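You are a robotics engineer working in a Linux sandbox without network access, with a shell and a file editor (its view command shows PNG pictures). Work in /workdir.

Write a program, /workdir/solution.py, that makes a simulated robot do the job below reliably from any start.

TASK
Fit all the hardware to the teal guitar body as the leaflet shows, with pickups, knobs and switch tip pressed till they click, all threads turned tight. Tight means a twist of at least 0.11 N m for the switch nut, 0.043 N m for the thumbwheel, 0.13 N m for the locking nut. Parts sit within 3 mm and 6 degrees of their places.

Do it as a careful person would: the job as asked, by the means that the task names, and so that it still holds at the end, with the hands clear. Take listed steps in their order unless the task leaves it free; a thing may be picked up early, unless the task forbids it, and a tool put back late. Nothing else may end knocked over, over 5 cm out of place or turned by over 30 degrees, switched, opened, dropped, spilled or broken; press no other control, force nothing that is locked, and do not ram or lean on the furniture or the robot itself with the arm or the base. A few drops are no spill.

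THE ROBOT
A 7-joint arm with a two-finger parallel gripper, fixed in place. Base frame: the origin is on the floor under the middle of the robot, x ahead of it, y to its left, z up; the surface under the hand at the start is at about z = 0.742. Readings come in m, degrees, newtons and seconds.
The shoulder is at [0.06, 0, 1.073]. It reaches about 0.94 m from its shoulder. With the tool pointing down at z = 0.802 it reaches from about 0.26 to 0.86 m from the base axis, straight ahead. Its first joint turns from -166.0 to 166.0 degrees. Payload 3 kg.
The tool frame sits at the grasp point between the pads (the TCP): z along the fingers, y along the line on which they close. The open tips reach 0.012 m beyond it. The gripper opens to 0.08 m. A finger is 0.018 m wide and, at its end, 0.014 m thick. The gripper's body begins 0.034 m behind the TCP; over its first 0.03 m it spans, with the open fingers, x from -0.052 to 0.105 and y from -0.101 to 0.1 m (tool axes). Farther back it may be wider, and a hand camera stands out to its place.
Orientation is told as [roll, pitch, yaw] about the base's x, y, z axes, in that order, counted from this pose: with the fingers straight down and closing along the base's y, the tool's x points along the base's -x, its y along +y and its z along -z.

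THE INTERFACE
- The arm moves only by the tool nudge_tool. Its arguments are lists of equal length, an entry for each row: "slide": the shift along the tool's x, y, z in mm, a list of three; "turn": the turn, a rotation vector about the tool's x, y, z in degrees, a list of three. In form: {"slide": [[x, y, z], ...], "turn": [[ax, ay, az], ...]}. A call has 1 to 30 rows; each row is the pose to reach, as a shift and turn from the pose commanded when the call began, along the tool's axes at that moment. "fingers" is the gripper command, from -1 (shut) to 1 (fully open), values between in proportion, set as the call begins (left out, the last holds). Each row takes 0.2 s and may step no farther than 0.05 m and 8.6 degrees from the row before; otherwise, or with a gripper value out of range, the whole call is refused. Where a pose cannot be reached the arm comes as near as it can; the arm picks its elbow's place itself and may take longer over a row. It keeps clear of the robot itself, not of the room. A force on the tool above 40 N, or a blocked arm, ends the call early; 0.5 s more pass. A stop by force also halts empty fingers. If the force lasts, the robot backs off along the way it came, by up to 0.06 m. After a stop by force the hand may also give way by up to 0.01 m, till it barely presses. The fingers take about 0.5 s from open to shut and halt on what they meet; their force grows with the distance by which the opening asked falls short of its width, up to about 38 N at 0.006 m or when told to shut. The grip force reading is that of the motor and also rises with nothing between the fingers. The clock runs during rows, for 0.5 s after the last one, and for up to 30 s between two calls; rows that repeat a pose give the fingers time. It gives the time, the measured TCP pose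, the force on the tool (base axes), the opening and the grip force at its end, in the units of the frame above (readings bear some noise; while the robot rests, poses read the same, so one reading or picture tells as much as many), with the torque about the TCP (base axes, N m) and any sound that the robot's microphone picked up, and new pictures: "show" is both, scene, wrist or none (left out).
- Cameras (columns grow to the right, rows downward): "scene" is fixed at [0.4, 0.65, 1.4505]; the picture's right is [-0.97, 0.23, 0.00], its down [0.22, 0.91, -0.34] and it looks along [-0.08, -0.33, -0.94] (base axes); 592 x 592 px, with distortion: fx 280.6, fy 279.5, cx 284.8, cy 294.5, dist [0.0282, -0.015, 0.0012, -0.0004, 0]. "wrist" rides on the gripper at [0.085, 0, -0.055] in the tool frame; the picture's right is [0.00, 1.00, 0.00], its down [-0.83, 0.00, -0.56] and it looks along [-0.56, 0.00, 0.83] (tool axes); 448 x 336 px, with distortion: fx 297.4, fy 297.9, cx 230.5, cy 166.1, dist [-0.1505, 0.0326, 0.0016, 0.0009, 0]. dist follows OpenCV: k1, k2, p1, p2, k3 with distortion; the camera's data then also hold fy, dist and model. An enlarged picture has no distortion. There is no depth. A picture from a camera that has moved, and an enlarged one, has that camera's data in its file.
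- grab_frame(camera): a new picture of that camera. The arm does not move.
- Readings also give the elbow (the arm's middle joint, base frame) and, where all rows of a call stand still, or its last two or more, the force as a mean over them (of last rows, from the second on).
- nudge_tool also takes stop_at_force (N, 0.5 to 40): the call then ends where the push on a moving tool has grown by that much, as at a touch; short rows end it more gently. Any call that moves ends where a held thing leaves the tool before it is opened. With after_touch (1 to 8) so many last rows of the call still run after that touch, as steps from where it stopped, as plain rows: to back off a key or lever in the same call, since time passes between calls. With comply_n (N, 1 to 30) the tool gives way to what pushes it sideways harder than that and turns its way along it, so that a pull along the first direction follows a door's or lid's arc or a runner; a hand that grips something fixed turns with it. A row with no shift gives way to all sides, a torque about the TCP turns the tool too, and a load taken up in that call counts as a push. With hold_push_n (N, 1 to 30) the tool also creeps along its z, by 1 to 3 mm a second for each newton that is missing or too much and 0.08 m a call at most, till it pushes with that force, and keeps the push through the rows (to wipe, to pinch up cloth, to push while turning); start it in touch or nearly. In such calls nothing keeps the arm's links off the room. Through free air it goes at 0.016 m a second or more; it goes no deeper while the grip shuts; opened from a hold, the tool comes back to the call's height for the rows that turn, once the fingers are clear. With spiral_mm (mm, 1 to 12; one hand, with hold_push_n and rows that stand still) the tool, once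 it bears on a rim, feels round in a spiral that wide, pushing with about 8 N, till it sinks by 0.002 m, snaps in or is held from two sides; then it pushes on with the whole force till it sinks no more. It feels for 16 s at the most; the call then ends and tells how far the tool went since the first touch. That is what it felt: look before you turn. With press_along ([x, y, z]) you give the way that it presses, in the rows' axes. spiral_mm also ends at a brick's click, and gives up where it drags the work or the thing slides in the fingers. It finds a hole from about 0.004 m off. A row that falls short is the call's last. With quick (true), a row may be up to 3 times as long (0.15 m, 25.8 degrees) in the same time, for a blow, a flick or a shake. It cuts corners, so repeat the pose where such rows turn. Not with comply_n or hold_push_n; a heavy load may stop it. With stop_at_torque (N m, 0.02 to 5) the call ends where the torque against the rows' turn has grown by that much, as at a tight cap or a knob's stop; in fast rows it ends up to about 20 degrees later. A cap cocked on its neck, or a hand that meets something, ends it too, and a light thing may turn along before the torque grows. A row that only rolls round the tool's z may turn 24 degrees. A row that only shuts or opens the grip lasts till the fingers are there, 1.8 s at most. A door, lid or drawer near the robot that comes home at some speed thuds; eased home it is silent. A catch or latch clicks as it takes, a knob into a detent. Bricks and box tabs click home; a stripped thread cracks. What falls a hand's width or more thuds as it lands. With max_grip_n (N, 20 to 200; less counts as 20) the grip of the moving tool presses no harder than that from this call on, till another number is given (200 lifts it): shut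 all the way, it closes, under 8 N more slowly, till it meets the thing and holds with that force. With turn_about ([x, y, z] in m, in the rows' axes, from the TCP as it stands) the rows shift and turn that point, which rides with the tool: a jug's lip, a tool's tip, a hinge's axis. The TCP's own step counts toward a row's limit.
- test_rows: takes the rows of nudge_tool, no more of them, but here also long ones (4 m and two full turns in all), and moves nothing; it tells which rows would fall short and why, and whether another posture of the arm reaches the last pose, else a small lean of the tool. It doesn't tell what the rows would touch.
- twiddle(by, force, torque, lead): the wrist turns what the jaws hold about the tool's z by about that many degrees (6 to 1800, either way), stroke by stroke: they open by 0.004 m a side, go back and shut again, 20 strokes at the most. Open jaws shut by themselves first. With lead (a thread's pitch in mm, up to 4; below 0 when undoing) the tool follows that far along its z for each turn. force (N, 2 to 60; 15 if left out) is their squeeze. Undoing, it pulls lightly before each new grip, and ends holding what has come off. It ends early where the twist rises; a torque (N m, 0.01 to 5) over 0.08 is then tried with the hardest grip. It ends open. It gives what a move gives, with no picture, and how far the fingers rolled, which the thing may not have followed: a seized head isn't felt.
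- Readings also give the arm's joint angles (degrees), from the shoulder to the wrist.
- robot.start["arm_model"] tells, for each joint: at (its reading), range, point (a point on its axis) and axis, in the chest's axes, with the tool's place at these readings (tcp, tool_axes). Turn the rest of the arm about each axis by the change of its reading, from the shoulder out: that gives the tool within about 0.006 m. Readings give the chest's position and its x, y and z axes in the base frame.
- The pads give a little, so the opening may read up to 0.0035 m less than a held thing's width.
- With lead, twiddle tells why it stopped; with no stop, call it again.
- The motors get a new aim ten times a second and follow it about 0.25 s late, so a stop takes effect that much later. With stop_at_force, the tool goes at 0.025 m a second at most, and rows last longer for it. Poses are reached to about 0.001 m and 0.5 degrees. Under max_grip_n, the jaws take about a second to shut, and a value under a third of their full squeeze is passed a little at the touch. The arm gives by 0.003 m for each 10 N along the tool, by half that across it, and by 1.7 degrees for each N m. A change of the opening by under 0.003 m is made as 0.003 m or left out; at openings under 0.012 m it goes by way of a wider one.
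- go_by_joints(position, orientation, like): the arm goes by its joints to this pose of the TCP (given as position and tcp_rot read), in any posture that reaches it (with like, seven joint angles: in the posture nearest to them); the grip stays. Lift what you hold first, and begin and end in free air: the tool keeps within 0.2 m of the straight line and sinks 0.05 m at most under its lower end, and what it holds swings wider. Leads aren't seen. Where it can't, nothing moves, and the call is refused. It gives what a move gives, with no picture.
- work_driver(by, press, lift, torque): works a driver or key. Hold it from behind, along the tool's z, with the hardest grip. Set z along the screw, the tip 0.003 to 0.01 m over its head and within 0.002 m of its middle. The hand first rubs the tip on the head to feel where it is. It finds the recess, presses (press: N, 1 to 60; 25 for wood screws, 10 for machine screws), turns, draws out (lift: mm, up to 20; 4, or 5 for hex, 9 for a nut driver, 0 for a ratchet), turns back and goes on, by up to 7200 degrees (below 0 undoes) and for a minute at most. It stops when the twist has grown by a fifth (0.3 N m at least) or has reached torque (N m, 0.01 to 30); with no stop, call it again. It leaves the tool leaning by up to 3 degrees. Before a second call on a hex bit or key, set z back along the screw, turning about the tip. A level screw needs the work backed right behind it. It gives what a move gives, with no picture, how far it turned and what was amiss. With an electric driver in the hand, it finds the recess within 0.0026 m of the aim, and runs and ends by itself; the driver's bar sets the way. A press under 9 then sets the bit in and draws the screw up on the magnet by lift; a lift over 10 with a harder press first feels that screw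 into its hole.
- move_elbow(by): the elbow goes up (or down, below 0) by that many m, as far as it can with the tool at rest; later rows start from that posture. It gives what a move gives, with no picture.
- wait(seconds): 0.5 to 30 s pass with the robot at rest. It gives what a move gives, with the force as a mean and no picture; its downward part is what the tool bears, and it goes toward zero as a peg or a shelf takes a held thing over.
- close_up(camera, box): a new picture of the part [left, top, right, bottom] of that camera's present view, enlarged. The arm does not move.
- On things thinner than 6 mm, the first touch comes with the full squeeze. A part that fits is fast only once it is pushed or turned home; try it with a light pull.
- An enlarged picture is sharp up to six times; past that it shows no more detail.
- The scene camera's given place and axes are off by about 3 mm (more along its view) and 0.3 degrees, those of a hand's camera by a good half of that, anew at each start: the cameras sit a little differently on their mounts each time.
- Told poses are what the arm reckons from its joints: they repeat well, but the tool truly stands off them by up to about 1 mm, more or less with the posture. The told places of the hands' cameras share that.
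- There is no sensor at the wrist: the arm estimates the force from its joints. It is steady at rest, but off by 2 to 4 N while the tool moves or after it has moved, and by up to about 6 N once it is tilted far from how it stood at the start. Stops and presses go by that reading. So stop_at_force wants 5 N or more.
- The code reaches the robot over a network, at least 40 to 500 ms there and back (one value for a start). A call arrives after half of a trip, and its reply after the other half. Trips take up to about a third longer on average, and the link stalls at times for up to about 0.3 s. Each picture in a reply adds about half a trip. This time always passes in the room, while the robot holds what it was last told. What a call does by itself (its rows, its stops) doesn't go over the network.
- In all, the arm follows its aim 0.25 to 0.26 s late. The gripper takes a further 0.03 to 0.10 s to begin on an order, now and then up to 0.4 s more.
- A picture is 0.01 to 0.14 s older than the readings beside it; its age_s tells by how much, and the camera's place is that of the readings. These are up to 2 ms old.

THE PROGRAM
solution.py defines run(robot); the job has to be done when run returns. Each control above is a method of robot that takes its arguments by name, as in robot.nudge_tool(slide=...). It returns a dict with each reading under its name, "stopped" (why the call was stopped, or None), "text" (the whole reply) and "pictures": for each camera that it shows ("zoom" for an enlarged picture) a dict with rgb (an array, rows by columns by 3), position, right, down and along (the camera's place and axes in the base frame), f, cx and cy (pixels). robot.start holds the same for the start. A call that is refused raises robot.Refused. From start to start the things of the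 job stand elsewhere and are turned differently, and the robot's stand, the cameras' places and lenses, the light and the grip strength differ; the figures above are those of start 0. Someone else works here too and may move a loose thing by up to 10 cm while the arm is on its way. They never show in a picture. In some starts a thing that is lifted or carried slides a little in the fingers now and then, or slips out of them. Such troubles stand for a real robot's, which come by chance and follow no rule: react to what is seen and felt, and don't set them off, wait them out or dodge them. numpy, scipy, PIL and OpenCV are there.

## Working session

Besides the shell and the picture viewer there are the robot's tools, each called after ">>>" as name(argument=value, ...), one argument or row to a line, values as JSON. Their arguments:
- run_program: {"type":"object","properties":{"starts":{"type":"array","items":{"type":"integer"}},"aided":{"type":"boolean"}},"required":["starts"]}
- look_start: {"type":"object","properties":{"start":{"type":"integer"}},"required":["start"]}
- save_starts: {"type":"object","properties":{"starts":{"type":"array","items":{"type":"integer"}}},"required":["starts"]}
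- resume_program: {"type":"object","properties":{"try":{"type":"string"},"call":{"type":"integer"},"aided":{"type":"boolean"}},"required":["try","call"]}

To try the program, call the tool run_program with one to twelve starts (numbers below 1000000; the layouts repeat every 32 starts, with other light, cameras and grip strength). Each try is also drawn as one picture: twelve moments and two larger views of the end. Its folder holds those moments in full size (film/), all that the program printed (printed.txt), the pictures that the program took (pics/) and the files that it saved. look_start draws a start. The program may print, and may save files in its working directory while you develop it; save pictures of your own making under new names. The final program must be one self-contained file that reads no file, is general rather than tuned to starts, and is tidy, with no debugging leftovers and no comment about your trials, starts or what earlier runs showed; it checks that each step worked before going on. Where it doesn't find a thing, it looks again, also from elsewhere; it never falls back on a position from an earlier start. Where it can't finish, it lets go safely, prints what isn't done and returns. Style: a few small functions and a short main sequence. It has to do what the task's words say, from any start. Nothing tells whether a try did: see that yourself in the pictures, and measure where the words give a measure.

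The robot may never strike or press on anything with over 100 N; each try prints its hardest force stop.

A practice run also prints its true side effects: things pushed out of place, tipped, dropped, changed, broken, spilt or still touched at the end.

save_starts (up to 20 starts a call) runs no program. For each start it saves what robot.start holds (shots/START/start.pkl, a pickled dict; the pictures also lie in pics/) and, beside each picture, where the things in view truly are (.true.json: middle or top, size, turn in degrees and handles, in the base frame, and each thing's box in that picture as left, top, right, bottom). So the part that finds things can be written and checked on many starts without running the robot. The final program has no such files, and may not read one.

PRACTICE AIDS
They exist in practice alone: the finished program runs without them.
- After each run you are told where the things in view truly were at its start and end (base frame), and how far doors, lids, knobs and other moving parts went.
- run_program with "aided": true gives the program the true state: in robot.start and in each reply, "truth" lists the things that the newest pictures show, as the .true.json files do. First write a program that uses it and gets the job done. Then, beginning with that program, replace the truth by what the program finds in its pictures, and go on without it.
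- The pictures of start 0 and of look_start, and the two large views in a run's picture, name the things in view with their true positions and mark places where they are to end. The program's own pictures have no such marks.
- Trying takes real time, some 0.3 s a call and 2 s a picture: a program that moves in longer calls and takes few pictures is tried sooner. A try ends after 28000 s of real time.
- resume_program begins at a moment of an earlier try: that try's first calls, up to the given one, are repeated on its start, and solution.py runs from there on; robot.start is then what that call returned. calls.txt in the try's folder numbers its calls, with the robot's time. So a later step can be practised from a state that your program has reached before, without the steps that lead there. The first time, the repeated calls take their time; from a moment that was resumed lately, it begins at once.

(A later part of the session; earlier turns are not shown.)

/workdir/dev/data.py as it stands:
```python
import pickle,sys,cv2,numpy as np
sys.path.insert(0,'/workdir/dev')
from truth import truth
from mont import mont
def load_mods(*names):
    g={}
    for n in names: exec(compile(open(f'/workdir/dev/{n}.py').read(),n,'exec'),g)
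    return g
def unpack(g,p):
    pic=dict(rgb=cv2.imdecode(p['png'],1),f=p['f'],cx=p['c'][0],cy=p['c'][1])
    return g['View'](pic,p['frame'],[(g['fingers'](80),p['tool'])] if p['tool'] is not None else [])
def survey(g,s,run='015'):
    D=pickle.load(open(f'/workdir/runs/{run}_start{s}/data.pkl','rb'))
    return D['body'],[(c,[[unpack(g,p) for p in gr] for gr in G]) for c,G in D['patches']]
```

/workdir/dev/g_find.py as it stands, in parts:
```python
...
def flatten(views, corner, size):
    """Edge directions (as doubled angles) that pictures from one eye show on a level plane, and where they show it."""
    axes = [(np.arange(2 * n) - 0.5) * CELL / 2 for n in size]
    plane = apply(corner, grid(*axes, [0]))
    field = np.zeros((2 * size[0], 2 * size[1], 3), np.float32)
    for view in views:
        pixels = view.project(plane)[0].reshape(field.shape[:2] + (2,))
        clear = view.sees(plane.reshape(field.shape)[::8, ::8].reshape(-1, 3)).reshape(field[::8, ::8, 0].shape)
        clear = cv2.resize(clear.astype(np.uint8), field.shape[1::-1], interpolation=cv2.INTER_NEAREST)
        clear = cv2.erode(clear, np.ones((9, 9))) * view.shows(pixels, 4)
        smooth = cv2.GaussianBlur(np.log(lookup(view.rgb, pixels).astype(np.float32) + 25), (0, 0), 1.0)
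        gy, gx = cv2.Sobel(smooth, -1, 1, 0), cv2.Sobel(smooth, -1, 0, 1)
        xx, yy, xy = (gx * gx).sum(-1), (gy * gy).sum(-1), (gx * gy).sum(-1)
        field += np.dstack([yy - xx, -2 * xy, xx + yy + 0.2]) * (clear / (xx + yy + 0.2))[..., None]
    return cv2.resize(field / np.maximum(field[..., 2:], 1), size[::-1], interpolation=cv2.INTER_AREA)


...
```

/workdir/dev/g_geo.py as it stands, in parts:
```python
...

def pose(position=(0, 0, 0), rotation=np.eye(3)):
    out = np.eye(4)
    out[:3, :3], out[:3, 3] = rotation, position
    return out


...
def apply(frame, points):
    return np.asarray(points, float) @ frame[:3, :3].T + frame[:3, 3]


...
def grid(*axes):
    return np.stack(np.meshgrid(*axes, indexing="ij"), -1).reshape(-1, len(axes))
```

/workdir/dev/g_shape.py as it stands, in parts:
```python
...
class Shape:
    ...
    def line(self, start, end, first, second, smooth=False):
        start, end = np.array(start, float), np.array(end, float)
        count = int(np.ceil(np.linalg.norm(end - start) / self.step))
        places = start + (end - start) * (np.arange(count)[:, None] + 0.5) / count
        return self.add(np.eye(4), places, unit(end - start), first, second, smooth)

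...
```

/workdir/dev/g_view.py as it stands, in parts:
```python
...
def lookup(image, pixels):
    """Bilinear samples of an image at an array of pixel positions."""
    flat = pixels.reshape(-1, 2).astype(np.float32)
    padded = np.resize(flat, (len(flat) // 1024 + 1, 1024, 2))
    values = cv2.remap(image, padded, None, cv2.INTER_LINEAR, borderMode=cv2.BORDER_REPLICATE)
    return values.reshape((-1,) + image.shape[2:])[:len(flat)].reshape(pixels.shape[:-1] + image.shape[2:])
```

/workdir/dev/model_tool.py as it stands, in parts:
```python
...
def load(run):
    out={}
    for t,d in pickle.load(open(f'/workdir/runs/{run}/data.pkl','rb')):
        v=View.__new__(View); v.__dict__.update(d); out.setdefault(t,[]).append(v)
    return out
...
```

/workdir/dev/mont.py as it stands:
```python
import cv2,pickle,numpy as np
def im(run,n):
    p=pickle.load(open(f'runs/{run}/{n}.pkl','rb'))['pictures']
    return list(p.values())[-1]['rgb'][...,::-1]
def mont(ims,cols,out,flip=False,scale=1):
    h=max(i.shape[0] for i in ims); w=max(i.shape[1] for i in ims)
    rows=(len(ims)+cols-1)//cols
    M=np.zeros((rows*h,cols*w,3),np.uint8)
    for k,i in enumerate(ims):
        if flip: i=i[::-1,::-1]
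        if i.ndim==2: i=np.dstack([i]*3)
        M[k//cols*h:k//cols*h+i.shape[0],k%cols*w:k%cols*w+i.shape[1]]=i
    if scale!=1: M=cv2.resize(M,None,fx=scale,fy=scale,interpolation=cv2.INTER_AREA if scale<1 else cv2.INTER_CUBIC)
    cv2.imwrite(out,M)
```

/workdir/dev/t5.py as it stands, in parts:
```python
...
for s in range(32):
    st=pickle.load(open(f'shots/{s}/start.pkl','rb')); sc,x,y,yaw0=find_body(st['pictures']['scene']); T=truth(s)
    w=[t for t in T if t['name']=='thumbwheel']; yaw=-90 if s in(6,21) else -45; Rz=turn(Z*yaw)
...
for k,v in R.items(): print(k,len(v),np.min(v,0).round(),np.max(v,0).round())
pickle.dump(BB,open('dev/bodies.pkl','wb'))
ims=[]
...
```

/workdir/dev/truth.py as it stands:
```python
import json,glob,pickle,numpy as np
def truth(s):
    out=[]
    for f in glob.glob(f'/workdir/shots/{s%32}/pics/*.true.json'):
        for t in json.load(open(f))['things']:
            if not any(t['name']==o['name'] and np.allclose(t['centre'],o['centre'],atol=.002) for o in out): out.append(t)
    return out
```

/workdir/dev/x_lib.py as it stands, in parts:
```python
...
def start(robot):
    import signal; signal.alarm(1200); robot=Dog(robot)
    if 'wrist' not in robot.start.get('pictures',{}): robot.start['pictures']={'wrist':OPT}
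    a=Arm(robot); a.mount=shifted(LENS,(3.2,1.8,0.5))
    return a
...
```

View /workdir/v/a.png

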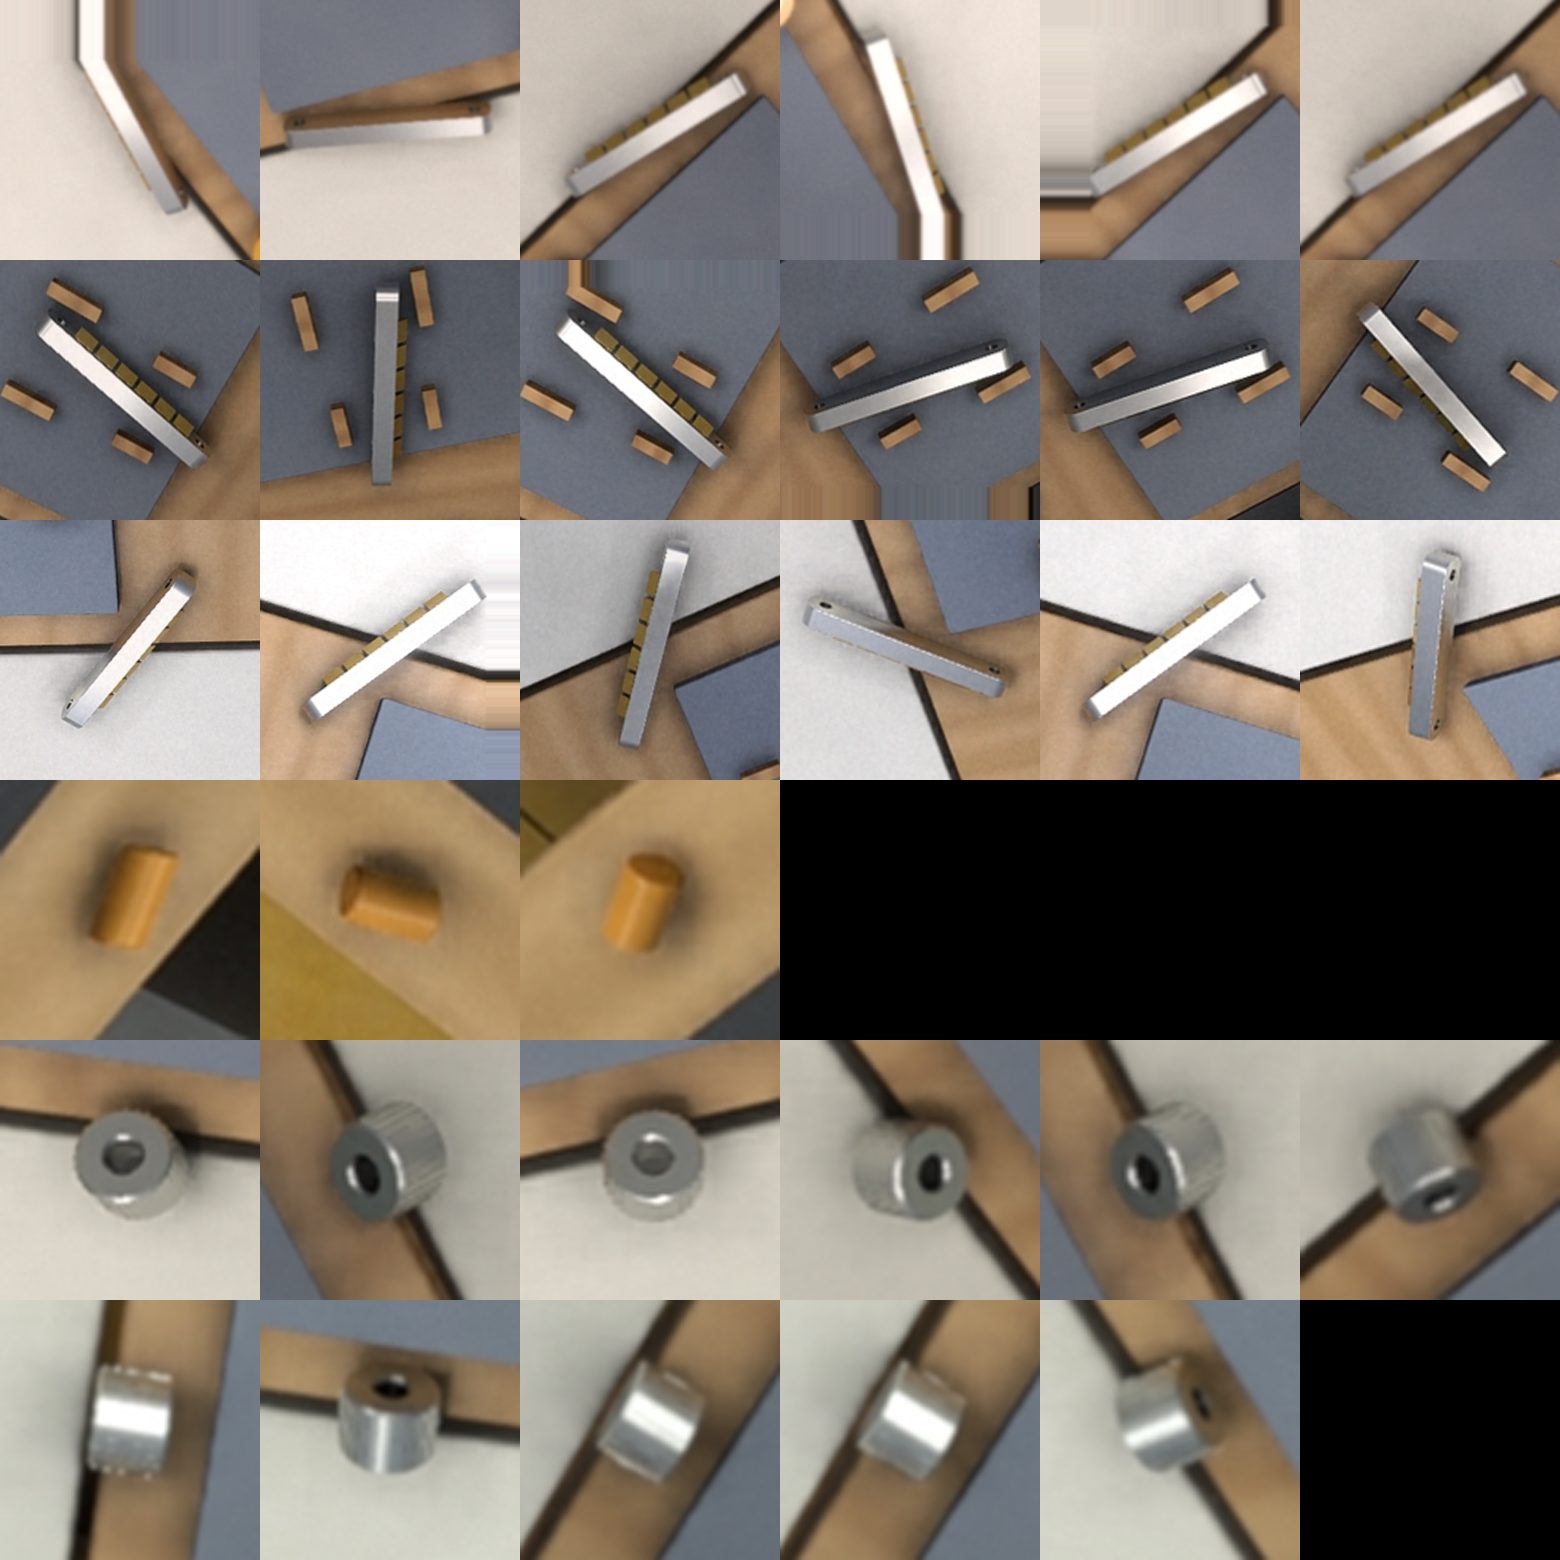

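```bash
cd /workdir; cat > dev/t11.py <<'E'
import sys; sys.path.insert(0,'/workdir/dev')
from data import *
g=load_mods('g_geo','g_view'); globals().update(g)
B=pickle.load(open('dev/bodies.pkl','rb')); ims=[]
for s in range(32):
    p=pickle.load(open(f'shots/{s}/start.pkl','rb'))['pictures']['scene']
    xs=np.arange(-680,480,2.4); ys=np.arange(360,-230,-2.4)
    P=apply(B[s],grid(xs,ys,[744])).reshape(len(xs),-1,3).transpose(1,0,2)-np.array(p['position'])*1000
    r=P@np.c_[p['right'],p['down']]/(P@p['along'])[...,None]; q=(r**2).sum(-1,keepdims=True)
    I=lookup(p['rgb'],(p['cx'],p['cy'])+p['f']*r*np.polyval([p['dist'][1],p['dist'][0],1],q))[...,::-1].copy()
    for x in (-500,-440,-210,210): cv2.line(I,(int((x+680)/2.4),0),(int((x+680)/2.4),300),(0,255,255),1)
    for y in (168,90): cv2.line(I,(0,int((360-y)/2.4)),(600,int((360-y)/2.4)),(0,255,255),1)
    ims.append(cv2.putText(I,str(s),(4,20),0,.7,(0,0,255),2))
mont(ims,4,'v/a.png')
E
python3 dev/t11.py
```

```text
(no output)
```

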